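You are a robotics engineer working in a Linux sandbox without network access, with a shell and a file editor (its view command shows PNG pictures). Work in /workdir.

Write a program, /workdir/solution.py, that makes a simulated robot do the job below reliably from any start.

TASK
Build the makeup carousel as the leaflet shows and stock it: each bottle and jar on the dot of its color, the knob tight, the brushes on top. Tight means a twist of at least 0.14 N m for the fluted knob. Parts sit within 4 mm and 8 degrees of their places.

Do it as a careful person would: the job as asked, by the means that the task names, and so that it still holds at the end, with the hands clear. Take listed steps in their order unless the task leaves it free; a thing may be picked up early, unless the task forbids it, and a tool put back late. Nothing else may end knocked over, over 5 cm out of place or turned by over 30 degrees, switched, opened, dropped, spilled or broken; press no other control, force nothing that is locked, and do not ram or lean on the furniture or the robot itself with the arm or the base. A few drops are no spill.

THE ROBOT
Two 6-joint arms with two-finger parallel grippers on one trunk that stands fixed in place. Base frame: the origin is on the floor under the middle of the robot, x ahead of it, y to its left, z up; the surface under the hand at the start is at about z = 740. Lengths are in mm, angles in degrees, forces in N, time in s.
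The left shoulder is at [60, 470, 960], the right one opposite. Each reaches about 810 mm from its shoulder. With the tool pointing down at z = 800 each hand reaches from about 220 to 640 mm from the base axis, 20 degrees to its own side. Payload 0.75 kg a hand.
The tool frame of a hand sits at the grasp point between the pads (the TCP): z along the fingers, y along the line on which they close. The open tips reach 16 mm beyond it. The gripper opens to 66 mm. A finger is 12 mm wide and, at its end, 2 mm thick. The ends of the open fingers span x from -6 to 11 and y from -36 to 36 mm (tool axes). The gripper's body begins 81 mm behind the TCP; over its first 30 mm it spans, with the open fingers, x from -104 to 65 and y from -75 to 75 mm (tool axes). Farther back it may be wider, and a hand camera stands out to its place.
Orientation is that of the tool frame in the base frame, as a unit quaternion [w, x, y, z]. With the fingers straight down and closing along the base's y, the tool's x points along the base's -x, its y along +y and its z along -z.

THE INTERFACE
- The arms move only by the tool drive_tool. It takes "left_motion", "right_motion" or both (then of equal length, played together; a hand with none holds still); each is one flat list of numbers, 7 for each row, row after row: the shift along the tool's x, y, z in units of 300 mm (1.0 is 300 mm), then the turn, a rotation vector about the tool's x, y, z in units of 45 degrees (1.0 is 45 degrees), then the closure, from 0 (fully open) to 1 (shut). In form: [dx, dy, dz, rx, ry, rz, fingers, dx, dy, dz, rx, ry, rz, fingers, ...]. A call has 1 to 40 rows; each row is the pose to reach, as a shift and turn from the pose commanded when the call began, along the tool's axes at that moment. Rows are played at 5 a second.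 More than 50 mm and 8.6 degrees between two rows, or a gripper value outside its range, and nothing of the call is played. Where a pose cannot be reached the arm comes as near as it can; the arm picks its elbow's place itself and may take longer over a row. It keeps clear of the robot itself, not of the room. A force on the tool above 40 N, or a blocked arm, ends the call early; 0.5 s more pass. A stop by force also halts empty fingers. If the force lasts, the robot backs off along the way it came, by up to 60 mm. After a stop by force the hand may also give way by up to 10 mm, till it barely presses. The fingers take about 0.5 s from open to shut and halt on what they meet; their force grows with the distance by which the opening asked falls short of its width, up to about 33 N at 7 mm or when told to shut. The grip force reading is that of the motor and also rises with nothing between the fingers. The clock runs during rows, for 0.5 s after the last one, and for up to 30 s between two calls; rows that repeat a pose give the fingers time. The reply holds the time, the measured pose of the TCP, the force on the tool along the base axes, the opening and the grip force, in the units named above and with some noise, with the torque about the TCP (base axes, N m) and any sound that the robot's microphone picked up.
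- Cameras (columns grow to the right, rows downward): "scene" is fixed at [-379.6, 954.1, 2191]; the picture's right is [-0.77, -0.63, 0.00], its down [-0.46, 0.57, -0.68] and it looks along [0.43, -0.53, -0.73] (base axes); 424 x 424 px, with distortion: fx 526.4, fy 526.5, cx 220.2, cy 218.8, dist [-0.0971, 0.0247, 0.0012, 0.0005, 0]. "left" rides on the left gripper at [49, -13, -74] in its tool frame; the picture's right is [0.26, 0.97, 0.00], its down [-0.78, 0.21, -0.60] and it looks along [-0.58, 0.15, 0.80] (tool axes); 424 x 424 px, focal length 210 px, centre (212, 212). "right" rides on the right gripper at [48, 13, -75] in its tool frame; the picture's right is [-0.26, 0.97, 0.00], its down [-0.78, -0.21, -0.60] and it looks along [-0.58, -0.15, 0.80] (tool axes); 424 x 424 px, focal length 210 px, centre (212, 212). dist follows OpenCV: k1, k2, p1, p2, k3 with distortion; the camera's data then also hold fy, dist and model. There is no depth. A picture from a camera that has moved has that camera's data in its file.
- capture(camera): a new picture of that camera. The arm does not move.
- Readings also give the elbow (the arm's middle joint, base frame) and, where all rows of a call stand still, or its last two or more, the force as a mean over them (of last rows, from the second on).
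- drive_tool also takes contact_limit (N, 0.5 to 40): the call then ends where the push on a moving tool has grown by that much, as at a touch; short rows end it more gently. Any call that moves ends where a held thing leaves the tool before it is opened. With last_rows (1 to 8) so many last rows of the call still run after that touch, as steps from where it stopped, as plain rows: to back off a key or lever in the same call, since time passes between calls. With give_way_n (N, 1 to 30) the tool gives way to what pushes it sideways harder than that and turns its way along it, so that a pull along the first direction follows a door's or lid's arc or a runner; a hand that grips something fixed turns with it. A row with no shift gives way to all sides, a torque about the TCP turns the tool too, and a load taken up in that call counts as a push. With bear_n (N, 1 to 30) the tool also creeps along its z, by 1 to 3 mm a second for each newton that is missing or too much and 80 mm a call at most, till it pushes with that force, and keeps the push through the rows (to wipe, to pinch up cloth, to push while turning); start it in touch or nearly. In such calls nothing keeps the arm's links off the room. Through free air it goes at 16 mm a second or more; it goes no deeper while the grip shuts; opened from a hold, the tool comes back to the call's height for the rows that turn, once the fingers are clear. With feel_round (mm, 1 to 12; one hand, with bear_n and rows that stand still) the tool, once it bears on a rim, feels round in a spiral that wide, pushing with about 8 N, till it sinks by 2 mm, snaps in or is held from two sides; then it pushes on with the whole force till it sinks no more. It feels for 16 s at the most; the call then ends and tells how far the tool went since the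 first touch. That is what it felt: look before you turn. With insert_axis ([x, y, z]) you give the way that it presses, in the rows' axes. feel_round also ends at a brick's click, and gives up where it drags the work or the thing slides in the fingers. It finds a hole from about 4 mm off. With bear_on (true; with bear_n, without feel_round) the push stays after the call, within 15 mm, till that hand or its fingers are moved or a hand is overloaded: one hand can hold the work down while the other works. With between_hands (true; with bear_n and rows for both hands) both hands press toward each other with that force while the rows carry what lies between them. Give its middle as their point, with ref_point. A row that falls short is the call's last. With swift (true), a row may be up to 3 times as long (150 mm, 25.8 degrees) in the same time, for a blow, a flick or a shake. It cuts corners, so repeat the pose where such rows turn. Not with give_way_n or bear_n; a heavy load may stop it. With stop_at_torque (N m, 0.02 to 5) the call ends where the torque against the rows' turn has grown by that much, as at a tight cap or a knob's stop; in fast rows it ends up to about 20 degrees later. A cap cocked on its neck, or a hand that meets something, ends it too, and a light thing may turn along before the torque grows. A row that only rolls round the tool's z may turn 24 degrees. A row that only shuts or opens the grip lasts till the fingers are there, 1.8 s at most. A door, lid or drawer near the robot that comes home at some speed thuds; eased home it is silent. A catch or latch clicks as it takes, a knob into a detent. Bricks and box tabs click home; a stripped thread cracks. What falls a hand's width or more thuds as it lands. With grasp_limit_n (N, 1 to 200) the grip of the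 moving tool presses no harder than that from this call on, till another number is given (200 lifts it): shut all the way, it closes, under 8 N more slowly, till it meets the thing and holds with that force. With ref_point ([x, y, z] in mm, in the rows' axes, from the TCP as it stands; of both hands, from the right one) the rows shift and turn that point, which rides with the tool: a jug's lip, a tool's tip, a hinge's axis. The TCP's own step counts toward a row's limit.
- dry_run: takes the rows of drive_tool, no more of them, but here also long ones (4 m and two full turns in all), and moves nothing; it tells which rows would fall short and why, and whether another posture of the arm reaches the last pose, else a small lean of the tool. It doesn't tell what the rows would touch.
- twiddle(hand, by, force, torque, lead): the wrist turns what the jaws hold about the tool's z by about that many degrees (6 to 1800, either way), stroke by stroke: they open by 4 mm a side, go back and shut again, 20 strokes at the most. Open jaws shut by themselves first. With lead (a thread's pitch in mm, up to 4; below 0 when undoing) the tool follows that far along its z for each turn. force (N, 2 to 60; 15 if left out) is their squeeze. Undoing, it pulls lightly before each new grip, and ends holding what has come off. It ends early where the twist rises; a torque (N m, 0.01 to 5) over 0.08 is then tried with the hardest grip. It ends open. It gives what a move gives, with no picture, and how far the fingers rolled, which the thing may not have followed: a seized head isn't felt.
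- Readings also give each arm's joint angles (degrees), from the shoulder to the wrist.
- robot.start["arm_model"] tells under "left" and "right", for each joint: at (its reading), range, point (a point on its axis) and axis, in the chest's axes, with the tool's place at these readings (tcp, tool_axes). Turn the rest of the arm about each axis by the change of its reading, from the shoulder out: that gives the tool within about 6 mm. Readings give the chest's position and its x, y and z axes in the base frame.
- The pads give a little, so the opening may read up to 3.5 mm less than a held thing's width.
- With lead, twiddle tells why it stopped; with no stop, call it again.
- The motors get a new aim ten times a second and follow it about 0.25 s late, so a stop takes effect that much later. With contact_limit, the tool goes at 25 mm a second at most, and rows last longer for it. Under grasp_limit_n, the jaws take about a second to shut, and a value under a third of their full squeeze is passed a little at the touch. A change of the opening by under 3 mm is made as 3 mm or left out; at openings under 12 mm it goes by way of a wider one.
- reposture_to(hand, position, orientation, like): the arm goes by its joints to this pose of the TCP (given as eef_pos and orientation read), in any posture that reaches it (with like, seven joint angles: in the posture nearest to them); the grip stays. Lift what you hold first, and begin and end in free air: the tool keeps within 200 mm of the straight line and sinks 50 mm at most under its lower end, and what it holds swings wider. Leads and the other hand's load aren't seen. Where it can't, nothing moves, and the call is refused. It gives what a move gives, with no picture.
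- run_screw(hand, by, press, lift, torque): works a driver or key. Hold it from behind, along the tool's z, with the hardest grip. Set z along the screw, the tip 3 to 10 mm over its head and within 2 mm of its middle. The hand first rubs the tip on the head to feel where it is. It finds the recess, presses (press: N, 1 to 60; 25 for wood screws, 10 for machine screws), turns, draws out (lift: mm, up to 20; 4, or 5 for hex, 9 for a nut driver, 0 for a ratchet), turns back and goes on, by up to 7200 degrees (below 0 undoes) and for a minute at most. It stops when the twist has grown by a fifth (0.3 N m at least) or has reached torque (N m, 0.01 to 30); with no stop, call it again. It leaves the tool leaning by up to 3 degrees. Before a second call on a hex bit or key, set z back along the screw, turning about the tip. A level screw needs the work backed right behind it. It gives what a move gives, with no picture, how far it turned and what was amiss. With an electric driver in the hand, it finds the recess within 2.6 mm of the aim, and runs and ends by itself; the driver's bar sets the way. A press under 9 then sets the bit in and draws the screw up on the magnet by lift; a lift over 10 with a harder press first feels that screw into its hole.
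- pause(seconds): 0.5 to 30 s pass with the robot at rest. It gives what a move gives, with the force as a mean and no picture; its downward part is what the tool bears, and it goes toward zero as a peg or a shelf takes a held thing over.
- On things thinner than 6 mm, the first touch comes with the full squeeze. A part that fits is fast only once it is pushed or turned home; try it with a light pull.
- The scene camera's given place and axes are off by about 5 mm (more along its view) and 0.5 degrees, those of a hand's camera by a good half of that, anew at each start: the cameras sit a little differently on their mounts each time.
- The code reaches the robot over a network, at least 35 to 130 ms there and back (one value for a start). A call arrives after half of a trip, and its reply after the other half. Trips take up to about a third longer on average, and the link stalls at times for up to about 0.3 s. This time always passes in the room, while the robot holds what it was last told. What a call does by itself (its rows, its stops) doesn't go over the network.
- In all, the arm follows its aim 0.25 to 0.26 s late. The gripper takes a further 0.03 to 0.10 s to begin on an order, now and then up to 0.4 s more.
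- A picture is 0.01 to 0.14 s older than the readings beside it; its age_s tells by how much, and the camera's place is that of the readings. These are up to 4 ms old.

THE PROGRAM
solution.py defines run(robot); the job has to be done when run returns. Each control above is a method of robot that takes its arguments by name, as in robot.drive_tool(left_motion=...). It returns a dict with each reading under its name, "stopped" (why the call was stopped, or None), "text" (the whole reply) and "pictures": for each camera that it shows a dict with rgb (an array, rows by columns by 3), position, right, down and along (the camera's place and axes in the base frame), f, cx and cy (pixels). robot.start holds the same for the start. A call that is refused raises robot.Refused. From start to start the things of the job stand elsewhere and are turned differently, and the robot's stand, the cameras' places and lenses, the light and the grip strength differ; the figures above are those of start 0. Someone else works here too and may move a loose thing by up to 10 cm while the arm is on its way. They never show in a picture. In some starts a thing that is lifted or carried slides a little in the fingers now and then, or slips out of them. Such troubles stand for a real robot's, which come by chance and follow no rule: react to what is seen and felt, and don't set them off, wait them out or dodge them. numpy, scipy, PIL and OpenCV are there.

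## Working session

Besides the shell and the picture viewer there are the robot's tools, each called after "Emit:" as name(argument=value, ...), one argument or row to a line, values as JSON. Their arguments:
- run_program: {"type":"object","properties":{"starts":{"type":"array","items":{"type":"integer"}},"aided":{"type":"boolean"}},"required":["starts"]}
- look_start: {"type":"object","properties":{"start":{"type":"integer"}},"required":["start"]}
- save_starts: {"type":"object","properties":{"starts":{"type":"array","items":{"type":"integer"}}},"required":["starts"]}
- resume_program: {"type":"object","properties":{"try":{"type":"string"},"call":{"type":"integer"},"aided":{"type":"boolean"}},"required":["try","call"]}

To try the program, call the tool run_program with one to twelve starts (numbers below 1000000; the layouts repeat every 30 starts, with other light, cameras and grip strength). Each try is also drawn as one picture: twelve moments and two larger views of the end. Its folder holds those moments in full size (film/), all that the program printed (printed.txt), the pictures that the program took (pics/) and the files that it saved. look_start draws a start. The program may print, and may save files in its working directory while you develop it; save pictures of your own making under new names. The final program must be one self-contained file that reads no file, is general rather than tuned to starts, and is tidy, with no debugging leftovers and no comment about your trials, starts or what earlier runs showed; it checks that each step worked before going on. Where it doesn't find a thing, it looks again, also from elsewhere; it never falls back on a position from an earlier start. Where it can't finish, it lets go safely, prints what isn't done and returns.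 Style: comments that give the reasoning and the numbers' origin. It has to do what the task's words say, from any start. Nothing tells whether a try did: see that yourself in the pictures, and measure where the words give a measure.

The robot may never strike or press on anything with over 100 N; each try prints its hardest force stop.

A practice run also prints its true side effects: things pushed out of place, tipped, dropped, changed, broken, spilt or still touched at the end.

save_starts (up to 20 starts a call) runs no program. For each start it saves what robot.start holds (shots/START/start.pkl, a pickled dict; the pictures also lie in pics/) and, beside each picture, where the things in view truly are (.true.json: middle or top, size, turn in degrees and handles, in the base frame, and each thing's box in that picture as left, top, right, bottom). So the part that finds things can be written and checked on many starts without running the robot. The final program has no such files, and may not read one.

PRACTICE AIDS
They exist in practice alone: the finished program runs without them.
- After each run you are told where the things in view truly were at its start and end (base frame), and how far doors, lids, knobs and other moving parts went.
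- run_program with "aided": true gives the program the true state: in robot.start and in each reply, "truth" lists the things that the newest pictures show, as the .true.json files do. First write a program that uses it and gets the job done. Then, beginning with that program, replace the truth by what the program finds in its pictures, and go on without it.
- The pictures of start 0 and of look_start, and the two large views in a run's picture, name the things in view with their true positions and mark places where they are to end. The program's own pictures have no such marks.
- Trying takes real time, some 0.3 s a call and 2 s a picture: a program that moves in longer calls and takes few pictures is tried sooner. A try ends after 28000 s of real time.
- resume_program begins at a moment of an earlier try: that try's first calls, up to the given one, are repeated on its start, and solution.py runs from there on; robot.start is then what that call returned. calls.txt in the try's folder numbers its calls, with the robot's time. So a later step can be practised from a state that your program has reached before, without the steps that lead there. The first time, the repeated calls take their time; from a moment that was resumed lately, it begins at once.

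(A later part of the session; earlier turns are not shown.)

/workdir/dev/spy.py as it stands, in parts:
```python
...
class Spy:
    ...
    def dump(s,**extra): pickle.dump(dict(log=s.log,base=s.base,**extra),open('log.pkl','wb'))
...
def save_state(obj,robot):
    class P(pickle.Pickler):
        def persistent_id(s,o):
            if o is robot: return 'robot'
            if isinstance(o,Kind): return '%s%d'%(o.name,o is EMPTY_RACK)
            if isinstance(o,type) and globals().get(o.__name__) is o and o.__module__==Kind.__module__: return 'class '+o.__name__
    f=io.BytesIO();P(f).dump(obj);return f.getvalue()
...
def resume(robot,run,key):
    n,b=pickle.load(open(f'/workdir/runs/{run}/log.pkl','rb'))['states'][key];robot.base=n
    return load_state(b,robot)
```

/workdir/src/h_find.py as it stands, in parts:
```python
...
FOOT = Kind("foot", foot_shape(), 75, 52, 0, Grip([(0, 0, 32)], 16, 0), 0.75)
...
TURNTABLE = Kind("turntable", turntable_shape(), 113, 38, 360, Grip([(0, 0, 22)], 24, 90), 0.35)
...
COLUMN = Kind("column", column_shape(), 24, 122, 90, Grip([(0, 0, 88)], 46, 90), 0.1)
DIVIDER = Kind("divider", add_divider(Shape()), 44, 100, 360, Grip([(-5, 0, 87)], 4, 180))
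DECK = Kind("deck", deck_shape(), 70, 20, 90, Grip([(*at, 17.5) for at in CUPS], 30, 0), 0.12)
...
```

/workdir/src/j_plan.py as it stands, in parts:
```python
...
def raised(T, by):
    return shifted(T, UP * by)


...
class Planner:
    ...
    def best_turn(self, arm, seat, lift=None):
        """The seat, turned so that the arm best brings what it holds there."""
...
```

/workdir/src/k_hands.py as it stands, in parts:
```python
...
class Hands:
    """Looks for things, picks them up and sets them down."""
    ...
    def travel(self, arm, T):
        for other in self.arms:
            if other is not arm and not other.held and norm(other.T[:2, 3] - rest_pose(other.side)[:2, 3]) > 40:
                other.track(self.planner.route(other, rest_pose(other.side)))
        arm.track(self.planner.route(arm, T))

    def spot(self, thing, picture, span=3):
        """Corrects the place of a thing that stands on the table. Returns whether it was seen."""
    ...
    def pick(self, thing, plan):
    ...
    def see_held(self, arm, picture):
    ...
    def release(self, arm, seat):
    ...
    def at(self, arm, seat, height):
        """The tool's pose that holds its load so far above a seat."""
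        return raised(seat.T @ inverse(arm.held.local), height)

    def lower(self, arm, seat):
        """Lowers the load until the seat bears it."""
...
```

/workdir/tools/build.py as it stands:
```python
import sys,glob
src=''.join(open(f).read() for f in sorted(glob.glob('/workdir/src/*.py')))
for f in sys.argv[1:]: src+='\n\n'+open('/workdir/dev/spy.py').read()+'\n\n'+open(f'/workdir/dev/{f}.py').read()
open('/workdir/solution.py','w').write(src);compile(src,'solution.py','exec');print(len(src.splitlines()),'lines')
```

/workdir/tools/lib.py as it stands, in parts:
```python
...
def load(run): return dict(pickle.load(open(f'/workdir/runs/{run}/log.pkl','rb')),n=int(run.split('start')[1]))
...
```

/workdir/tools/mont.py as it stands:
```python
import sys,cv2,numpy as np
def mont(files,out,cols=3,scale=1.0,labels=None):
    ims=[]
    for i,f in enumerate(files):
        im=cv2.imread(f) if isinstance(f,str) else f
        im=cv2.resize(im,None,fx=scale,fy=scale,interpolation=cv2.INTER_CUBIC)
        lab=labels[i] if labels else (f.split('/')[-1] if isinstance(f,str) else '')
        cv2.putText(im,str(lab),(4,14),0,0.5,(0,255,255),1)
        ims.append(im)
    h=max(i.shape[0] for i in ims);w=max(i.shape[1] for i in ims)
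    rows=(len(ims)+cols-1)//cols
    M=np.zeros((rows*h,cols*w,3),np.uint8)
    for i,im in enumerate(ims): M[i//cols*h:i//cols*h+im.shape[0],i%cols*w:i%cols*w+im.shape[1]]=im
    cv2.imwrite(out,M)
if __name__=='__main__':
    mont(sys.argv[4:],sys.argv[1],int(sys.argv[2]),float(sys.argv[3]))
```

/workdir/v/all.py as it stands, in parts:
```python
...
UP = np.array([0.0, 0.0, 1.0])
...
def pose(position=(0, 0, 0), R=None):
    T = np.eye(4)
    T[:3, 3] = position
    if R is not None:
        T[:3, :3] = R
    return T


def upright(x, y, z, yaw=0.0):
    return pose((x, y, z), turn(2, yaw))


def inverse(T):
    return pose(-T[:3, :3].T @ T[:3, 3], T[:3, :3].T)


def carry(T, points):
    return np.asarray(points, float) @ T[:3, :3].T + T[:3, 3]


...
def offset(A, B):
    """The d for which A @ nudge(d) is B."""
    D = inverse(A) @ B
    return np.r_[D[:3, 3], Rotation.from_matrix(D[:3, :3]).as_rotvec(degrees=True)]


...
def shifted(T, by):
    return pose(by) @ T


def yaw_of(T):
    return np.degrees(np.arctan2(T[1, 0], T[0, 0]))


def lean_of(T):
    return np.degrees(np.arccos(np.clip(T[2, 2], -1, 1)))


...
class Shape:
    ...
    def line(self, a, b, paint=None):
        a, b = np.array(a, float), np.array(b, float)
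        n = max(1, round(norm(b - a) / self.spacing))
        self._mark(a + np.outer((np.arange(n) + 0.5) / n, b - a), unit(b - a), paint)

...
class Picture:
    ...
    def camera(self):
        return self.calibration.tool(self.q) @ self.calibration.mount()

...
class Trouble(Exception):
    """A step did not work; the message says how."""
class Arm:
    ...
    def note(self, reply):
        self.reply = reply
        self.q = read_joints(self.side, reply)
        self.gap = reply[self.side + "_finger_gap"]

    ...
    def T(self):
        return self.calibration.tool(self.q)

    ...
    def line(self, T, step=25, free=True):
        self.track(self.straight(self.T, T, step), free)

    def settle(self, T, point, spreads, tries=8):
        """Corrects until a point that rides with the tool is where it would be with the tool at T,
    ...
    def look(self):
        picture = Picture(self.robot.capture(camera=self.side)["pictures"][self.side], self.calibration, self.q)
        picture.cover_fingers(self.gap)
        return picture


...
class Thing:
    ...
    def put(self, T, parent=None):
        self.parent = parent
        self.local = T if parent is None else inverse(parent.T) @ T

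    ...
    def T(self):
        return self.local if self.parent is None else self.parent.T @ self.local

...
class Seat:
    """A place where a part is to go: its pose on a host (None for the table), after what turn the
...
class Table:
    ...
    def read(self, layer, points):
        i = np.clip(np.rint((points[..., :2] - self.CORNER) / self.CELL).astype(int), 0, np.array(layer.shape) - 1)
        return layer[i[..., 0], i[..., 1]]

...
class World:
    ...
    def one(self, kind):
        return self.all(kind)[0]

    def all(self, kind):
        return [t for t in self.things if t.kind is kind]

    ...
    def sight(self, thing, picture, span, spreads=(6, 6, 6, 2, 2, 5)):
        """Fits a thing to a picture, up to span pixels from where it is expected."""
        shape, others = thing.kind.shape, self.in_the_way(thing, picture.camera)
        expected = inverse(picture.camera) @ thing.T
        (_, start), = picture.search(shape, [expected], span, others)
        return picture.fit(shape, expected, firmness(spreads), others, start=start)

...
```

```bash
cd /workdir && sed -i 's/Grip(\[(-5, 0, 87)\], 4, 180)/Grip([(-20, 0, 88)], 4, 180)/' src/h_find.py && cat > dev/e6.py <<'E'
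def run(robot):
    robot=Spy(robot);Hands.log=lambda s,*a:print(robot.n,*a);h=Hands(robot);states={};t0=time.time()
    def mark(k): states[k]=(robot.n,save_state(h,robot));print('MARK',k,robot.n,round(time.time()-t0))
    try:
        h=resume(robot,'018_start7','brown foundation');w=h.world;foot=w.one(FOOT)
        tt=w.one(TURNTABLE)
        def fit(thing,seats,host):
            plan=h.planner.plan(thing,seats);arm=plan.arm;print(thing.name,arm.side,round(plan.cost,2),180-lean_of(plan.grasp).round(),yaw_of(plan.grasp).round())
            h.pick(thing,plan);seat=h.planner.best_turn(arm,plan.seat);at=lambda by:raised(seat.T@inverse(thing.local),by)
            h.travel(arm,at(seat.entry+25));p=arm.look();h.see_held(arm,p);h.spot(host,p,4)
            tip=carry(thing.local,(-44,0,0) if thing.kind is DIVIDER else (0,0,0));e=lambda:offset(pose(seat.T[:3,3],seat.T[:3,:3]),thing.T)
            mark('over '+thing.name+str(len(seats)))
            for i in range(10):
                arm.line(at(seat.entry+3),8);arm.settle(at(seat.entry+3),tip,(.8,.8,2,1.5,1.5,2),3);a=e()
                arm.line(at(seat.entry-5),4,free=False);print(robot.n,' peck',a,e(),arm.reply[arm.side+'_force'])
                p=arm.look();h.see_held(arm,p);h.spot(host,p,2);print('   seen',e())
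                if e()[2]<seat.entry-3: break
            else: raise Trouble('no entry')
            if seat.entry>20:
                for z in np.arange(seat.entry-20,5,-20): arm.line(at(z),6,free=False);print(robot.n,' down',z,e(),arm.reply[arm.side+'_force'])
            h.lower(arm,seat)
            h.release(arm,seat);p=arm.look();h.spot(host,p,3);print(' after',offset(seat.T,p.camera@w.sight(thing,p,2).T));mark(thing.name+str(len(seats)))
            return plan.seat
        col=w.one(COLUMN)
        fit(col,[Seat(tt,upright(0,0,5),90,33)],tt)
        seats=[Seat(tt,upright(0,0,0,a)@upright(60.5,0,5),360,98) for a in range(0,360,90)]
        for d in w.all(DIVIDER): seats.remove(fit(d,seats,tt))
        fit(w.one(DECK),[Seat(col,upright(0,0,103),90,5)],tt)
    finally: robot.dump(states=states)
E
python3 tools/build.py e6
```

```text
1691 lines
```

Emit:
resume_program(
  try="018_start7",
  call=357,
  aided=true,
)

```text
start 7: the program crashed; ended at 836 s after 90 calls; force stops 0; side effects: none; picture: runs/019_start7/film.png
truly, at the start (base frame, mm): carousel foot middle [425.0, 47.0, 766.0], turned -71.0 degrees; glide ring middle [399.0, -121.0, 746.0], turned -58.0 degrees; big turntable middle [465.0, 392.0, 759.0], turned -164.0 degrees; nail lacquer middle [244.0, -393.0, 777.0], turned 179.0 degrees; nail lacquer middle [373.0, -419.0, 777.0], turned 89.0 degrees; balm jar middle [278.0, -216.0, 760.0], turned -48.0 degrees; balm jar middle [277.0, -53.0, 760.0], turned -126.0 degrees; foundation bottle middle [467.0, -453.0, 781.0], turned -69.0 degrees; foundation bottle middle [572.0, 151.0, 781.0], turned -144.0 degrees; perfume bottle middle [398.0, -243.0, 779.0], turned 176.0 degrees; grooved column middle [254.0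, 163.0, 801.0], turned 26.0 degrees; divider middle [468.0, -303.0, 794.0], turned -3.0 degrees; divider middle [467.0, -331.0, 794.0], turned 177.0 degrees; divider middle [465.0, -359.0, 794.0], turned -3.0 degrees; divider middle [464.0, -387.0, 794.0], turned 177.0 degrees; top deck middle [569.0, -159.0, 750.0], turned -7.0 degrees
truly, at the end (base frame, mm): big turntable middle [328.0, -33.0, 785.0], turned -151.0 degrees; nail lacquer middle [244.0, -393.0, 777.0], turned 179.0 degrees; nail lacquer middle [419.0, -443.0, 755.0], turned -61.0 degrees; balm jar middle [284.0, -100.0, 791.0], turned -85.0 degrees; balm jar middle [332.0, -113.0, 791.0], turned 165.0 degrees; foundation bottle middle [467.0, -454.0, 781.0], turned -69.0 degrees; foundation bottle middle [356.0, -59.0, 785.0], turned 89.0 degrees; perfume bottle middle [398.0, -243.0, 779.0], turned 176.0 degrees; grooved column middle [324.0, -25.0, 856.0], turned -61.0 degrees; divider middle [468.0, -303.0, 794.0], turned -3.0 degrees; divider middle [467.0, -331.0, 794.0], turned 177.0 degrees; divider middle [465.0, -359.0, 794.0], turned -3.0 degrees; divider middle [464.0, -383.0, 794.0], turned 177.0 degrees; top deck middle [569.0, -159.0, 750.0], turned -7.0 degrees; kabuki brush middle [489.0, 201.0, 775.0], turned 165.0 degrees; kabuki brush middle [389.0, 199.0, 775.0], turned -54.0 degrees
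 -5.0, 8.9]
379 held [-0.01 -0.01 -0.04  0.01  0.78  0.02] 0.92 0.31
379 held [ 0.   -0.02 -0.06  0.01  0.78  0.01] 0.92 0.31
379 spot turntable [ 0.12 -0.36 -0.35] 0.49 0.23
   seen [ 1.45 -0.04 29.98 -0.09  0.41 -0.35]
380  down 13 [ 6.46  0.12 28.68  0.13 -1.64 -0.6 ] [-0.3, 0.5, 17.4]
381 lowered 2 29.4 [-0.8, 2.7, 23.4]
382 lowered 4 29.6 [-5.0, 11.1, 22.8]
383 lowered 7 29.6 [-2.0, 6.1, 26.6]
386 spot turntable [ 0.05 -0.12 -0.26] 0.53 0.29
 after [-0.59  0.64 -1.09  0.59  0.52 -2.43]
MARK column1 386 64
divider right 2.29 10.0 -0.0
391 spot divider [3.17 8.6  0.  ] 0.63 0.31
393 spot divider [ 0.58  0.51 -0.  ] 0.63 0.19
403 grip 0.0 [  2.71 -89.7  -10.44 -17.76   6.67 -30.85]
406 held [ 0.    0.01  0.   -0.02  0.   -0.04] 0.0 0.33
406 held [ 0.48  0.15 -0.18 -1.28  0.97 -0.75] 0.03 0.35
406 spot turntable [-0.66  0.25 -0.08] 0.87 0.3
MARK over divider4 406 90
414  peck [  73.12 -138.61   78.47   -2.7     3.04   17.79] [  51.17 -151.81   75.95   -4.56   -2.33   14.87] [-4.4, -4.9, -1.9]
415 held [-0.03  0.09  0.   -0.03 -0.14  0.26] 0.05 0.33
415 held [-0.14  0.84  0.45 -0.28  0.05  0.79] 0.08 0.35
415 spot turntable [ 0.03  0.53 -0.09] 0.84 0.32
   seen [  51.28 -152.34   75.95   -4.57   -2.33   14.75]
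418  down 78 [  48.73 -157.28   60.56   -5.19   -1.9    14.63] [-5.2, -4.9, -0.8]
421  down 58 [  50.28 -158.1    40.94   -5.26   -2.13   14.44] [-5.1, -5.0, -1.0]
424  down 38 [  52.42 -159.44   20.52   -5.08   -2.12   14.28] [-5.1, -3.5, -0.1]
427  down 18 [  54.97 -159.24    1.72   -4.94   -2.03   14.2 ] [-5.0, -5.2, 0.9]
430 lowered 2 -19.0 [-5.2, -5.1, 0.5]
433 spot turntable [-0.74 -1.11 -0.  ] 0.5 0.05
 after [ 0. -0.  0. -0.  0. -0.]
MARK divider4 433 135
divider right 2.0 0.0 180.0
437 spot divider [ 0.3   1.07 -0.01] 0.85 0.49
439 spot divider [ 0.86  2.12 -0.01] 0.87 0.39
447 grip 0.0 [ 14.94 -32.22  -0.03 -10.39   2.4  -23.57]
Traceback (most recent call last):
  File "solution.py", line 1689, in run
    for d in w.all(DIVIDER): seats.remove(fit(d,seats,tt))
                                          ~~~^^^^^^^^^^^^
  File "solution.py", line 1672, in fit
    h.travel(arm,at(seat.entry+25));p=arm.look();h.see_held(arm,p);h.spot(host,p,4)
                    ^^^^^^^^^^
AttributeError: 'NoneType' object has no attribute 'entry'
```

```bash
cd /workdir && head -c 1500 runs/019_start7/printed.txt; echo; sed -n '1,3p;160,170p;225,236p' runs/018_start7/calls.txt | cut -c1-160; echo; sed -n '1,3p;160,170p;225,236p;355,362p' runs/019_start7/calls.txt | cut -c1-160; wc -l runs/01[789]_start7/calls.txt
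```

```text
column left 0.25 20.0 180.0
361 spot column [0.52 0.52 0.04] 0.88 0.35
363 spot column [-0.03 -0.09  0.12] 0.85 0.34
366 grip 45.4 [-0.68 -0.67 -0.86  0.08 -0.09  0.1 ]
369 held [-0.21 -0.08 -0.08 -0.16  0.01 -0.01] 0.9 0.31
369 held [-0.17 -0.08 -0.17 -0.17 -0.02 -0.03] 0.89 0.31
369 spot turntable [-0.32 -0.27 -0.31] 0.52 0.23
MARK over column1 369 27
372  peck [-0.09  0.45 35.22  0.19 -0.23 -0.53] [ 1.11  0.12 30.08  0.01 -0.35 -0.24] [0.3, -0.2, 5.8]
373 held [ 0.    0.01 -0.01 -0.01 -0.03 -0.03] 0.91 0.31
373 held [ 0.    0.01 -0.01 -0.02 -0.03 -0.03] 0.91 0.31
373 spot turntable [ 0.24 -0.46 -0.37] 0.51 0.22
   seen [ 1.14  0.14 30.09  0.01 -0.38 -0.2 ]
378  peck [ 0.17  1.25 35.12  0.13  0.14  0.3 ] [ 2.67 -0.03 29.93 -0.1  -0.37 -0.33] [2.8, -5.0, 8.9]
379 held [-0.01 -0.01 -0.04  0.01  0.78  0.02] 0.92 0.31
379 held [ 0.   -0.02 -0.06  0.01  0.78  0.01] 0.92 0.31
379 spot turntable [ 0.12 -0.36 -0.35] 0.49 0.23
   seen [ 1.45 -0.04 29.98 -0.09  0.41 -0.35]
380  down 13 [ 6.46  0.12 28.68  0.13 -1.64 -0.6 ] [-0.3, 0.5, 17.4]
381 lowered 2 29.4 [-0.8, 2.7, 23.4]
382 lowered 4 29.6 [-5.0, 11.1, 22.8]
383 lowered 7 29.6 [-2.0, 6.1, 26.6]
386 spot turntable [ 0.05 -0.12 -0.26] 0.53 0.29
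 after [-0.59  0.64 -1.09  0.59  0.52 -2.43]
MARK column1 386 64
divider right 2.29 10.0 -0.0
391 spot divider [3.17 8.6  0.  ] 0.63 0.31
393 spot divider [ 0.58  0.51 -0.  ] 0.63 0.19
403 grip 0.0 [  2.71 -89.7  -10.44 -17.76   6.67 -30.85]
406 held [ 0.    0.01  0.   -0.02  0.   -0.04] 0
1 4.6 s drive_tool
2 6.4 s drive_tool
3 9.2 s drive_tool
160 312.3 s drive_tool
161 314.3 s drive_tool
162 316.4 s drive_tool
163 318.2 s drive_tool
164 320.4 s drive_tool
165 320.5 s capture
166 325.5 s drive_tool
167 328.1 s drive_tool
168 332.7 s drive_tool
169 335.8 s drive_tool
170 337.0 s drive_tool
225 426.5 s drive_tool
226 426.6 s capture
227 427.8 s drive_tool
228 429.0 s drive_tool
229 431.3 s drive_tool
230 432.3 s drive_tool
231 433.5 s drive_tool
232 438.3 s drive_tool
233 442.9 s drive_tool
234 444.3 s drive_tool
235 444.4 s capture
236 446.2 s drive_tool

1 4.6 s drive_tool
2 6.4 s drive_tool
3 9.2 s drive_tool
160 312.3 s drive_tool
161 314.3 s drive_tool
162 316.4 s drive_tool
163 318.2 s drive_tool
164 320.4 s drive_tool
165 320.5 s capture
166 325.5 s drive_tool
167 328.1 s drive_tool
168 332.7 s drive_tool
169 335.8 s drive_tool
170 337.0 s drive_tool
225 427.3 s drive_tool
226 427.4 s capture
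227 428.7 s drive_tool
228 429.9 s drive_tool
229 432.1 s drive_tool
230 433.1 s drive_tool
231 434.3 s drive_tool
232 436.7 s drive_tool
233 441.3 s drive_tool
234 442.1 s drive_tool
235 442.2 s capture
236 443.1 s drive_tool
355 630.9 s drive_tool
356 633.1 s drive_tool
357 633.2 s capture
358 637.9 s drive_tool
359 640.3 s drive_tool
360 642.4 s drive_tool
361 642.5 s capture
362 644.3 s drive_tool
  165 runs/017_start7/calls.txt
  357 runs/018_start7/calls.txt
  447 runs/019_start7/calls.txt
  969 total
```

View /workdir/runs/019_start7/film.png

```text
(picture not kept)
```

```bash
cd /workdir && paste runs/018_start7/calls.txt runs/019_start7/calls.txt | awk '{d=$6-$2; if (d-p>0.05||p-d>0.05) print $0, d; p=d}' | head -12; python3 - <<'E'
import sys;sys.path.insert(0,'tools')
from lib import *
L=load('018_start7')
for i,(n,kw,r) in enumerate(L['log']):
    c=i+L['base']
    if 176<=c<=182 or 203<=c<=210: print(c,n,len(kw.get('right_motion',[]))//7,r.get('time'),r.get('stopped'),r.get('right_finger_gap'),r.get('right_force'))
L=load('019_start7');print(L['log'][0][2]['text'])
E
```

```text
218 414.4 s drive_tool	218 414.8 s drive_tool 0.4
223 424.6 s drive_tool	223 425.4 s drive_tool 0.8
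227 427.8 s drive_tool	227 428.7 s drive_tool 0.9
229 431.3 s drive_tool	229 432.1 s drive_tool 0.8
232 438.3 s drive_tool	232 436.7 s drive_tool -1.6
234 444.3 s drive_tool	234 442.1 s drive_tool -2.2
236 446.2 s drive_tool	236 443.1 s drive_tool -3.1
238 449.0 s drive_tool	238 445.3 s drive_tool -3.7
240 450.8 s drive_tool	240 446.4 s drive_tool -4.4
246 468.4 s drive_tool	246 462.8 s drive_tool -5.6
249 470.9 s capture	249 465.4 s capture -5.5
250 472.8 s drive_tool	250 467.2 s drive_tool -5.6
176 drive_tool 6 343.6 None 62.9 [0.1, 0.5, 4.3]
177 drive_tool 2 344.6 None 62.9 [-0.5, 0.9, 0.0]
178 drive_tool 2 346.4 None 39.7 [-3.8, 1.8, 1.4]
179 drive_tool 20 351.2 None 39.7 [-6.3, 1.8, -1.1]
180 drive_tool 20 355.8 None 39.7 [-7.4, -4.4, -1.8]
181 drive_tool 20 360.6 None 39.7 [-5.9, -7.8, -2.4]
182 drive_tool 9 363.0 None 39.7 [0.5, 0.9, 2.0]
203 drive_tool 2 393.5 None 62.9 [0.8, -0.1, -2.1]
204 drive_tool 2 394.5 None 62.9 [2.1, 2.4, -3.0]
205 drive_tool 2 395.5 None 62.9 [1.0, -0.5, -3.8]
206 drive_tool 2 396.6 None 62.9 [-0.6, -1.2, -0.2]
207 drive_tool 2 398.3 None 39.4 [-0.7, -0.6, -1.0]
208 drive_tool 20 403.0 None 39.4 [-4.4, -8.0, -1.9]
209 drive_tool 6 404.8 None 39.4 [0.8, 2.0, 2.0]
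210 capture 0 None None None None
taken
```

```bash
cd /workdir
cat > dev/e7.py <<'E'
def run(robot):
    robot=Spy(robot);Hands.log=lambda s,*a:print(robot.n,*a);h=Hands(robot);states={};t0=time.time()
    def mark(k): states[k]=(robot.n,save_state(h,robot));print('MARK',k,robot.n,round(time.time()-t0))
    try:
        h=resume(robot,'017_start7','turntable');w=h.world;foot=w.one(FOOT)
        tt=w.one(TURNTABLE);tt.put(upright(328,-33,766,-151),foot)
        thing=w.one(COLUMN);seat=Seat(tt,upright(0,0,5),90,30)
        plan=h.planner.plan(thing,[seat]);arm=plan.arm
        h.pick(thing,plan);seat=h.planner.best_turn(arm,plan.seat);at=lambda by:raised(seat.T@inverse(thing.local),by)
        h.travel(arm,at(seat.entry+25));p=arm.look();h.see_held(arm,p);h.spot(tt,p,4)
        tip=thing.local[:3,3];e=lambda:offset(seat.T,thing.T);F=lambda:arm.reply[arm.side+'_force']
        mark('over')
        Hands.log=lambda s,*a:None
        for i in range(24):
            arm.line(at(seat.entry+3),8);arm.settle(at(seat.entry+3),tip,(.8,.8,2,1.5,1.5,2),2);a=e()
            arm.line(at(seat.entry-5),4,free=False);b=e();f=F()
            if i%3==0: p=arm.look();h.see_held(arm,p);h.spot(tt,p,2)
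            print(robot.n,'peck',a[:3],b,f,'IN' if b[2]<seat.entry-2.5 else '')
        def resync():
            s=arm.side;arm.note(robot.reposture_to(hand=s,position=arm.reply[s+'_eef_pos'],orientation=arm.reply[s+'_orientation'],like=arm.reply[s+'_joint angles']))
        for i,(dx,dy) in enumerate([(1.5,0),(0,1.5),(-1.5,0),(0,-1.5),(2,2),(-2,1)]):
            T=shifted(at(seat.entry+2),(dx,dy,0));arm.line(raised(T,3),8);arm.line(T,8);a=e();t=arm.reply['time']
            r=robot.drive_tool(**{arm.side+'_motion':[0,0,0,0,0,0,1]*2},bear_n=6,feel_round=4,insert_axis=(arm.T[:3,:3].T@-UP).tolist());arm.note(r)
            print(robot.n,'feel',a[:3],e(),F(),round(r['time']-t,1),r['stopped'],[l for l in r['text'].split('\n') if not l.startswith(('left','right','time','chest'))])
            arm.aim=arm.q.copy();arm.line(at(seat.entry+20),6,free=False);print('   up',e(),arm.aim-arm.q)
            q=arm.q.copy();t=arm.reply['time'];resync();print('   resync',arm.q-q,round(arm.reply['time']-t,1));arm.aim=q;arm.bias[:]=0
            arm.line(at(seat.entry+8),6);p=arm.look();h.see_held(arm,p);h.spot(tt,p,3);print('   back',e(),arm.aim-arm.q)
    finally: robot.dump(states=states)
E
python3 tools/build.py e7
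```

```text
1690 lines
```

Emit:
resume_program(
  try="017_start7",
  call=165,
  aided=true,
)

```text
start 7: the program ran to its end; ended at 614 s after 145 calls; force stops 0; side effects: car column is still touched; picture: runs/020_start7/film.png
truly, at the start (base frame, mm): carousel foot middle [425.0, 47.0, 766.0], turned -71.0 degrees; glide ring middle [399.0, -121.0, 746.0], turned -58.0 degrees; big turntable middle [465.0, 392.0, 759.0], turned -164.0 degrees; nail lacquer middle [244.0, -393.0, 777.0], turned 179.0 degrees; nail lacquer middle [373.0, -419.0, 777.0], turned 89.0 degrees; balm jar middle [278.0, -216.0, 760.0], turned -48.0 degrees; balm jar middle [277.0, -53.0, 760.0], turned -126.0 degrees; foundation bottle middle [467.0, -453.0, 781.0], turned -69.0 degrees; foundation bottle middle [572.0, 151.0, 781.0], turned -144.0 degrees; perfume bottle middle [398.0, -243.0, 779.0], turned 176.0 degrees; grooved column middle [254.0, 163.0, 801.0], turned 26.0 degrees; divider middle [468.0, -303.0, 794.0], turned -3.0 degrees; divider middle [467.0, -331.0, 794.0], turned 177.0 degrees; divider middle [465.0, -359.0, 794.0], turned -3.0 degrees; divider middle [464.0, -387.0, 794.0], turned 177.0 degrees; top deck middle [569.0, -159.0, 750.0], turned -7.0 degrees
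truly, at the end (base frame, mm): big turntable middle [329.0, -32.0, 785.0], turned -148.0 degrees; nail lacquer middle [244.0, -393.0, 777.0], turned 179.0 degrees; nail lacquer middle [373.0, -419.0, 777.0], turned 89.0 degrees; balm jar middle [278.0, -216.0, 760.0], turned -48.0 degrees; balm jar middle [343.0, -519.0, 760.0], turned -30.0 degrees; foundation bottle middle [467.0, -453.0, 781.0], turned -69.0 degrees; foundation bottle middle [572.0, 151.0, 781.0], turned -144.0 degrees; perfume bottle middle [398.0, -243.0, 779.0], turned 176.0 degrees; grooved column middle [329.0, -30.0, 864.0], turned -57.0 degrees; divider middle [468.0, -303.0, 794.0], turned -3.0 degrees; divider middle [467.0, -331.0, 794.0], turned 177.0 degrees; divider middle [465.0, -359.0, 794.0], turned -3.0 degrees; divider middle [464.0, -387.0, 794.0], turned 177.0 degrees; top deck middle [569.0, -159.0, 750.0], turned -7.0 degrees; kabuki brush middle [489.0, 201.0, 775.0], turned 165.0 degrees; kabuki brush middle [389.0, 199.0, 775.0], turned -54.0 degrees

271 feel [ 0.74 -0.58 32.98] [ 4.27 -0.42  1.08 -0.66 -0.16  0.53] [3.1, -6.5, 6.1] 4.7 stopped in row 2 (left hand): it sank and bears again, or is held from two sides; the commanded pose is now the measured one ['the left tool went since the first touch: [0.7, -0.3, -29.1]', 'stopped in row 2 (left hand): it sank and bears again, or is held from two sides; the commanded pose is now the measured one']
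   up [ 1.07  0.41 50.01  0.23 -0.67 -0.23] [-0.04 -1.04 -1.13 -0.12  1.    0.18]
   resync [ 0.    0.4   0.17 -0.02 -0.11 -0.02] 0.9
   back [-4.11 -1.45 33.99 -0.18  1.94 -0.38] [ 0.08 -0.11  0.16  0.05 -0.27 -0.42]
278 feel [-1.82  0.85 31.07] [ 5.28  0.14  0.68 -0.19 -1.45 -0.44] [2.4, -8.0, 6.4] 20.0 None ['the left tool went since the first touch: [1.4, -2.1, 0.0]']
   up [-2.6   7.73 49.7   0.35  0.23  0.45] [-0.65 -1.49 -1.34  0.03  0.22 -0.24]
   resync [-0.01  0.32  0.3   0.1  -0.17  0.02] 0.9
   back [-5.05  3.47 33.66  0.06  1.33  0.4 ] [-0.4   0.12 -0.29 -0.42 -0.18  0.04]
285 feel [-0.97 -0.85 30.08] [ 5.4  -0.01  0.63 -0.36 -2.09 -0.87] [5.1, -8.3, 7.0] 20.0 None ['the left tool went since the first touch: [1.9, 0.1, 0.1]']
   up [-4.11  1.22 48.68 -0.06  0.6   0.41] [-0.44 -1.58 -1.46  0.16  0.04  0.17]
   resync [-0.    0.39  0.12  0.09  0.37 -0.02] 0.8
   back [-2.89  0.03 32.95 -0.02  1.1  -0.05] [-0.19 -0.21  0.15  0.   -0.32 -0.14]
292 feel [ 0.07 -0.36 29.  ] [ 4.5   0.52  0.74 -0.88 -0.69 -1.23] [-1.3, -6.7, 9.0] 19.2 None ['the left tool went since the first touch: [2.1, 1.6, -0.3]']
   up [-0.18 21.67 48.1   0.55 -0.13  1.39] [-2.09 -1.73 -1.61 -0.17  0.8  -0.55]
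   resync [ 0.01  0.38  0.07  0.01  0.08 -0.07] 0.8
   back [-4.44  7.09 33.46  0.07  1.55  0.31] [-0.86 -0.07 -0.01 -0.4  -0.32 -0.08]
299 feel [-1.54 -1.33 31.16] [ 5.43  0.1   0.36 -0.77 -1.89 -1.42] [0.7, -6.8, 9.5] 20.0 None ['the left tool went since the first touch: [2.3, 0.1, 0.1]']
   up [-1.88 13.4  44.6   0.79  0.41  1.32] [-1.07 -2.06 -1.31 -0.78  0.39  0.64]
   resync [ 0.02  0.34  0.2  -0.19  0.06  0.09] 0.9
   back [-2.29  2.21 32.06 -0.2   0.36 -0.4 ] [-0.4  -0.11 -0.23 -0.11  0.09 -0.19]
306 feel [-2.01 -0.98 31.61] [ 4.55 -1.    0.52 -0.51 -1.61 -0.43] [1.8, -2.8, 8.8] 20.0 None ['the left tool went since the first touch: [1.6, -1.7, -0.3]']
   up [-2.3   2.12 46.53 -0.08  0.57  0.75] [-0.48 -2.06 -1.05  0.2   0.25  0.26]
   resync [ 0.01  0.35  0.1   0.09  0.1  -0.  ] 0.9
   back [-2.4   1.32 32.37  0.13  0.83  0.19] [-0.23 -0.22  0.03 -0.29 -0.11  0.45]
```

```bash
cd /workdir && grep peck runs/020_start7/printed.txt
```

```text
184 peck [-0.34  0.5  31.32] [ 0.56 -0.71 24.54 -0.12  0.14 -0.04] [0.7, -1.8, 2.3] IN
187 peck [-0.08  0.32 33.61] [ 0.33 -0.66 24.73 -0.11  0.08 -0.16] [2.4, -1.4, 2.7] IN
190 peck [-0.07 -0.   33.27] [-0.3  -0.54 27.22 -0.35 -0.2  -0.06] [0.2, -1.1, 4.2] IN
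193 peck [-0.74 -0.03 33.03] [-0.1  -0.64 25.22 -0.27  0.09 -0.01] [-0.1, -0.7, 2.2] IN
195 peck [ 0.45 -0.23 33.05] [-0.01  0.86 24.35  0.05 -0.09 -0.2 ] [-0.6, -0.1, 2.6] IN
197 peck [ 0.22  0.5  32.12] [ 0.23  0.36 25.12  0.09 -0.21  0.07] [-0.1, -1.0, 3.3] IN
202 peck [-2.14  0.44 34.12] [-0.04 -0.22 25.94 -0.06 -0.16  0.  ] [-4.9, 9.9, -0.1] IN
206 peck [-0.75  0.28 33.79] [-0.29  0.02 24.5   0.06  0.02  0.12] [-1.1, 2.7, 2.7] IN
210 peck [ 1.    1.5  31.86] [-0.01 -0.17 24.63 -0.13 -0.11  0.18] [1.0, 0.1, 2.4] IN
214 peck [ 0.18  0.33 31.64] [-0.13 -0.36 27.25 -0.32 -0.25  0.31] [0.6, -0.6, 3.9] IN
218 peck [ 1.58  0.16 34.09] [-0.13 -0.12 25.82  0.08 -0.2   0.07] [0.4, -0.9, 2.6] IN
222 peck [-1.29  0.13 30.31] [-0.68  0.57 24.59  0.02  0.12 -0.02] [0.6, -1.5, 3.2] IN
226 peck [ 0.05  0.44 31.89] [ 0.23 -0.1  25.32  0.06 -0.11 -0.04] [-4.9, 8.7, 0.6] IN
230 peck [-0.11  0.3  34.51] [-0.51 -0.65 23.52 -0.17  0.07  0.02] [0.1, -0.7, 2.4] IN
234 peck [-0.55 -0.6  32.  ] [-0.58 -0.55 24.08 -0.3  -0.15  0.17] [-0.3, -1.1, 3.7] IN
239 peck [-1.13  0.45 31.12] [ 0.36 -0.88 24.02 -0.36 -0.23  0.12] [0.7, -0.8, 2.9] IN
243 peck [ 1.27 -0.77 31.91] [ 0.08  0.16 26.09 -0.15 -0.16  0.15] [1.1, -1.3, 2.9] IN
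245 peck [-0.08 -0.06 32.58] [-0.23  0.11 26.3   0.08 -0.22 -0.14] [0.4, -0.3, 2.0] IN
250 peck [ 0.65 -0.16 33.6 ] [-0.42  0.94 24.25  0.25 -0.35  0.02] [-1.4, 2.1, 1.7] IN
254 peck [-0.17 -0.15 32.21] [-0.06  0.57 25.88  0.16 -0.06  0.06] [-0.1, -0.1, 2.5] IN
256 peck [-0.12 -0.56 32.36] [-0.23  0.54 23.81  0.15 -0.2  -0.01] [0.3, -2.4, 2.4] IN
260 peck [-0.35  0.55 32.99] [ 0.15 -0.47 24.6  -0.12 -0.17  0.05] [0.7, -0.7, 2.2] IN
264 peck [ 1.25  0.54 34.46] [ 0.26 -0.8  24.68 -0.22 -0.19  0.08] [-1.7, 4.3, 1.8] IN
268 peck [-0.94  0.06 32.48] [-0.16 -0.47 25.8  -0.26 -0.24  0.15] [1.5, -0.7, 3.7] IN
```

```bash
cd /workdir
python3 - <<'E'
s=open('/workdir/dev/e6.py').read()
s=s.replace("'018_start7','brown foundation'","'017_start7','turntable'").replace("tt=w.one(TURNTABLE)\n","tt=w.one(TURNTABLE);tt.put(upright(328,-33,766,-151),foot)\n").replace("90,33)","90,30)")
s=s.replace("print(robot.n,*a);","print(robot.n,*a) if a[0]!='held' else 0;")
open('/workdir/dev/e6.py','w').write(s)
E
python3 tools/build.py e6
```

```text
1691 lines
```

Emit:
resume_program(
  try="017_start7",
  call=165,
  aided=true,
)

```text
start 7: the program ran to its end; ended at 599 s after 169 calls; force stops 0; side effects: none; picture: runs/021_start7/film.png
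truly, at the start (base frame, mm): carousel foot middle [425.0, 47.0, 766.0], turned -71.0 degrees; glide ring middle [399.0, -121.0, 746.0], turned -58.0 degrees; big turntable middle [465.0, 392.0, 759.0], turned -164.0 degrees; nail lacquer middle [244.0, -393.0, 777.0], turned 179.0 degrees; nail lacquer middle [373.0, -419.0, 777.0], turned 89.0 degrees; balm jar middle [278.0, -216.0, 760.0], turned -48.0 degrees; balm jar middle [277.0, -53.0, 760.0], turned -126.0 degrees; foundation bottle middle [467.0, -453.0, 781.0], turned -69.0 degrees; foundation bottle middle [572.0, 151.0, 781.0], turned -144.0 degrees; perfume bottle middle [398.0, -243.0, 779.0], turned 176.0 degrees; grooved column middle [254.0, 163.0, 801.0], turned 26.0 degrees; divider middle [468.0, -303.0, 794.0], turned -3.0 degrees; divider middle [467.0, -331.0, 794.0], turned 177.0 degrees; divider middle [465.0, -359.0, 794.0], turned -3.0 degrees; divider middle [464.0, -387.0, 794.0], turned 177.0 degrees; top deck middle [569.0, -159.0, 750.0], turned -7.0 degrees
truly, at the end (base frame, mm): big turntable middle [328.0, -33.0, 785.0], turned -150.0 degrees; nail lacquer middle [373.0, -419.0, 777.0], turned 89.0 degrees; balm jar middle [278.0, -216.0, 760.0], turned -48.0 degrees; balm jar middle [343.0, -519.0, 760.0], turned -30.0 degrees; foundation bottle middle [467.0, -453.0, 781.0], turned -69.0 degrees; foundation bottle middle [572.0, 151.0, 781.0], turned -144.0 degrees; perfume bottle middle [398.0, -243.0, 779.0], turned 176.0 degrees; grooved column middle [329.0, -33.0, 832.0], turned -60.0 degrees; divider middle [381.0, -4.0, 821.0], turned 30.0 degrees; divider middle [275.0, -64.0, 821.0], turned -150.0 degrees; divider middle [299.0, 19.0, 821.0], turned 120.0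 degrees; divider middle [358.0, -86.0, 821.0], turned -60.0 degrees; top deck middle [329.0, -33.0, 883.0], turned -60.0 degrees; kabuki brush middle [489.0, 201.0, 775.0], turned 165.0 degrees; kabuki brush middle [389.0, 199.0, 775.0], turned -54.0 degrees; kabuki brush middle [265.0, 291.0, 775.0], turned 59.0 degrees
1, 1.9, 3.0]
258 lowered 2 -1.4 [0.0, 3.3, 7.5]
261 spot turntable [-0.39 -0.38 -1.06] 0.81 0.48
 after [-0.07 -1.93  0.59 -1.6   0.17 -0.25]
MARK divider3 261 167
divider right 2.18 20.0 -0.0
265 spot divider [ 1.82  0.15 -0.01] 0.98 0.45
267 spot divider [-1.72  0.57 -0.01] 0.94 0.36
272 grip 2.7 [ 0.31 -0.53  0.75  0.15 -0.36  0.23]
275 spot turntable [ 0.19  0.46 -0.43] 0.88 0.4
MARK over divider2 275 183
278  peck [ -0.02   0.02 102.1   -0.12   0.22   0.09] [ 0.21  1.03 90.52  0.37  0.12  0.17] [-1.1, -2.7, 0.9]
279 spot turntable [ 0.26 -0.03 -0.57] 0.87 0.37
   seen [ 0.13  0.82 90.47  0.29  0.25  0.19]
280  down 78 [ 0.86 -0.8  76.29 -0.18 -0.07 -0.23] [0.1, -0.6, 2.1]
281  down 58 [-0.32  0.45 57.07  0.06 -0.08 -0.13] [-0.9, -2.7, 1.1]
282  down 38 [-0.5   0.69 37.34  0.33 -0.   -0.11] [0.3, 0.2, 2.9]
283  down 18 [-0.82  1.08 18.79  0.27  0.03  0.12] [-0.8, 1.9, 4.0]
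284 lowered 2 -0.8 [-0.5, 0.3, 5.5]
287 spot turntable [-0.04  0.18 -0.6 ] 0.79 0.34
 after [-0.3   2.14 -7.55  0.53 -0.63 -0.83]
MARK divider2 287 228
divider right 1.32 10.0 180.0
290 spot divider [ 2.04  0.41 -0.01] 0.89 0.44
292 spot divider [-0.22 -0.04 -0.02] 0.91 0.44
296 grip 2.7 [-0.21 -0.11  0.58  0.06  0.19  0.19]
299 spot turntable [-0.1 -0.8 -0.4] 0.94 0.45
MARK over divider1 299 243
302  peck [ -0.2   -0.55 101.8   -0.72   0.05  -0.13] [-0.28  0.22 91.73  0.17  0.25 -0.21] [7.4, 13.6, 0.7]
303 spot turntable [-0.1 -0.2 -0.5] 0.92 0.44
   seen [ 0.67  0.35 91.88  0.16 -0.18 -0.12]
304  down 78 [ 0.28 -1.25 76.33 -0.15  0.02  0.02] [1.4, 1.0, 3.2]
305  down 58 [ 0.61 -1.09 54.72 -0.38 -0.04 -0.16] [-0.9, -2.2, 1.3]
306  down 38 [ 0.36 -0.59 36.2   0.19  0.02 -0.19] [-0.7, -0.2, 4.1]
307  down 18 [ 0.7  -1.19 16.74 -0.38 -0.16 -0.17] [-0.5, -0.6, 3.3]
308 lowered 2 -1.2 [3.8, 6.4, 9.8]
311 spot turntable [ 0.04  0.36 -0.69] 0.84 0.44
 after [ 2.93  0.06 -6.18  0.58  0.69  0.18]
MARK divider1 311 285
deck right 0.04 0.0 165.0
314 spot deck [-0.29  0.5   0.16] 0.7 0.81
316 spot deck [0.13 0.53 0.23] 0.64 0.6
322 grip 30.0 [ 0.06 -0.57  0.76  0.38 -0.46 -0.11]
325 spot turntable [ 0.34  0.42 -0.46] 0.87 0.34
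MARK over deck1 325 304
329  peck [ 0.35 -0.55  8.   -0.65 -0.24  0.27] [-0.7  -0.53 -0.64 -0.11 -0.02  0.19] [-1.0, -0.6, 1.0]
330 spot turntable [ 0.29  0.25 -0.49] 0.82 0.32
   seen [-1.07 -0.57 -0.65 -0.05  0.02  0.2 ]
331 lowered 2 -1.2 [-6.7, -11.8, -0.6]
334 spot turntable [ 0.17  0.06 -0.41] 0.8 0.34
 after [-0.23  0.21 -1.95 -1.47 -1.07  1.08]
MARK deck1 334 320
```

```bash
cd /workdir && head -75 runs/021_start7/printed.txt
```

```text
column left 0.25 20.0 180.0
169 spot column [0.46 0.47 0.03] 0.88 0.35
171 spot column [0.06 0.   0.11] 0.91 0.34
176 grip 45.6 [-0.19  0.11  0.65 -0.39 -0.42 -0.17]
179 spot turntable [ 0.58 -1.18 -0.39] 0.95 0.42
MARK over column1 179 18
182  peck [-0.63 -0.2  32.94 -0.23  0.39  0.75] [ 1.23 -0.57 25.47 -0.18 -0.31 -0.01] [0.5, -0.5, 3.5]
183 spot turntable [-0.02 -0.13 -0.43] 0.94 0.4
   seen [ 0.21 -0.07 25.51  0.09  0.44  0.21]
184  down 10 [ 0.51 -0.3   9.93 -0.44  0.03  0.29] [0.5, -0.8, 2.9]
185 lowered 2 6.6 [-1.5, 1.4, 15.4]
186 lowered 4 6.8 [-2.1, 5.7, 15.7]
187 lowered 7 7.1 [-3.5, 7.3, 18.3]
190 spot turntable [ 0.52  0.41 -0.42] 0.96 0.52
 after [ 0.69 -0.29  0.91  0.13 -0.33 -0.04]
MARK column1 190 38
divider right 2.29 10.0 -0.0
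195 spot divider [-0.52  0.34 -0.  ] 0.95 0.45
197 spot divider [ 0.65 -0.03 -0.01] 0.97 0.42
202 grip 2.7 [ 0.17  0.76 -0.07 -0.15 -0.49  0.13]
206 spot turntable [-0.77  1.7  -0.89] 0.9 0.68
MARK over divider4 206 61
211  peck [  0.96   2.03 101.08   0.56  -0.8   -0.31] [ 0.02  0.03 91.95 -0.07 -0.16  0.04] [2.4, 2.6, 2.8]
212 spot turntable [ 0.   -0.17 -1.  ] 0.92 0.64
   seen [ 0.27 -0.15 92.1  -0.18 -0.5  -0.07]
213  down 78 [ 1.06 -0.17 78.54  0.11 -0.34 -0.09] [1.2, 0.2, 3.4]
214  down 58 [ 0.32  0.65 58.57 -0.1  -0.1   0.05] [0.7, 0.1, 3.0]
215  down 38 [ 1.4   0.66 38.14  0.04 -0.32 -0.12] [0.7, 2.0, 2.6]
216  down 18 [-0.01 -0.03 18.2   0.13  0.    0.27] [0.5, 0.4, 2.6]
217 lowered 2 -1.2 [-0.2, -1.3, 5.4]
220 spot turntable [ 0.2   0.65 -1.18] 0.9 0.56
 after [ 0.4  -0.39  0.36  0.2  -0.06  0.3 ]
MARK divider4 220 91
divider right 2.03 0.0 180.0
224 spot divider [0.42 0.33 0.01] 0.93 0.55
226 spot divider [-0.18  0.07  0.  ] 0.95 0.44
231 grip 2.7 [ 0.25  0.05  0.33 -0.04 -0.18  0.14]
235 spot turntable [-0.11 -0.61 -0.71] 0.91 0.59
MARK over divider3 235 110
240  peck [ -0.78  -0.07 100.88  -0.22   1.46   0.53] [ -0.35  -1.34 101.06  -0.78  -0.19   0.09] [5.9, 15.1, 6.7]
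241 spot turntable [ 0.2   0.08 -0.81] 0.89 0.56
   seen [ -0.71  -0.98 101.01  -0.6   -0.08  -0.1 ]
246  peck [ -0.38  -2.09 100.71  -0.55   0.44  -0.33] [ -0.2   -1.62 100.74  -0.92   0.04   0.27] [7.2, 15.9, 5.8]
247 spot turntable [-0.12  0.14 -0.83] 0.86 0.56
   seen [ -0.25  -1.88 100.71  -1.11   0.07   0.4 ]
252  peck [  0.03   0.29 101.4   -0.16   0.22   0.32] [ 0.46  1.03 93.16  0.06  0.13  0.05] [0.7, 4.8, 3.7]
253 spot turntable [ 0.02 -0.2  -0.82] 0.85 0.55
   seen [ 0.69  1.04 93.14  0.04  0.17  0.22]
254  down 78 [ 1.12  0.32 78.41  0.   -0.1  -0.12] [6.1, 14.1, 1.3]
255  down 58 [ 0.13  0.54 54.53  0.22  0.31  0.46] [0.7, 5.2, 2.8]
256  down 38 [ 0.45  0.66 36.52  0.12  0.    0.14] [0.4, 1.6, 3.4]
257  down 18 [ 0.06  0.49 17.88 -0.12  0.05  0.09] [0.1, 1.9, 3.0]
258 lowered 2 -1.4 [0.0, 3.3, 7.5]
261 spot turntable [-0.39 -0.38 -1.06] 0.81 0.48
 after [-0.07 -1.93  0.59 -1.6   0.17 -0.25]
MARK divider3 261 167
divider right 2.18 20.0 -0.0
265 spot divider [ 1.82  0.15 -0.01] 0.98 0.45
267 spot divider [-1.72  0.57 -0.01] 0.94 0.36
272 grip 2.7 [ 0.31 -0.53  0.75  0.15 -0.36  0.23]
275 spot turntable [ 0.19  0.46 -0.43] 0.88 0.4
MARK over divider2 275 183
278  peck [ -0.02   0.02 102.1   -0.12   0.22   0.09] [ 0.21  1.03 90.52  0.37  0.12  0.17] [-1.1, -2.7, 0.9]
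279 spot turntable [ 0.26 -0.03 -0.57] 0.87 0.37
   seen [ 0.13  0.82 90.47  0.29  0.25  0.19]
280  down 78 [ 0.86 -0.8  76.29 -0.18 -0.07 -0.23] [0.1, -0.6, 2.1]
281  down 58 [-0.32  0.45 57.07  0.06 -0.08 -0.13] [-0.9, -2.7, 1.1]
282  down 38 [-0.5   0.69 37.34  0.33 -0.   -0.11] [0.3, 0.2, 2.9]
283  down 18 [-0.82  1.08 18.79  0.27  0.03  0.12] [-0.8, 1.9, 4.0]
284 lowered 2 -0.8 [-0.5, 0.3, 5.5]
287 spot turntable [-0.04  0.18 -0.6 ] 0.79 0.34
 after [-0.3   2.14 -7.55  0.53 -0.63 -0.83]
MARK divider2 287 228
divider right 1.32 10.0 180.0
290 spot divider [ 2.04  0.41 -0.01] 0.89 0.44
```

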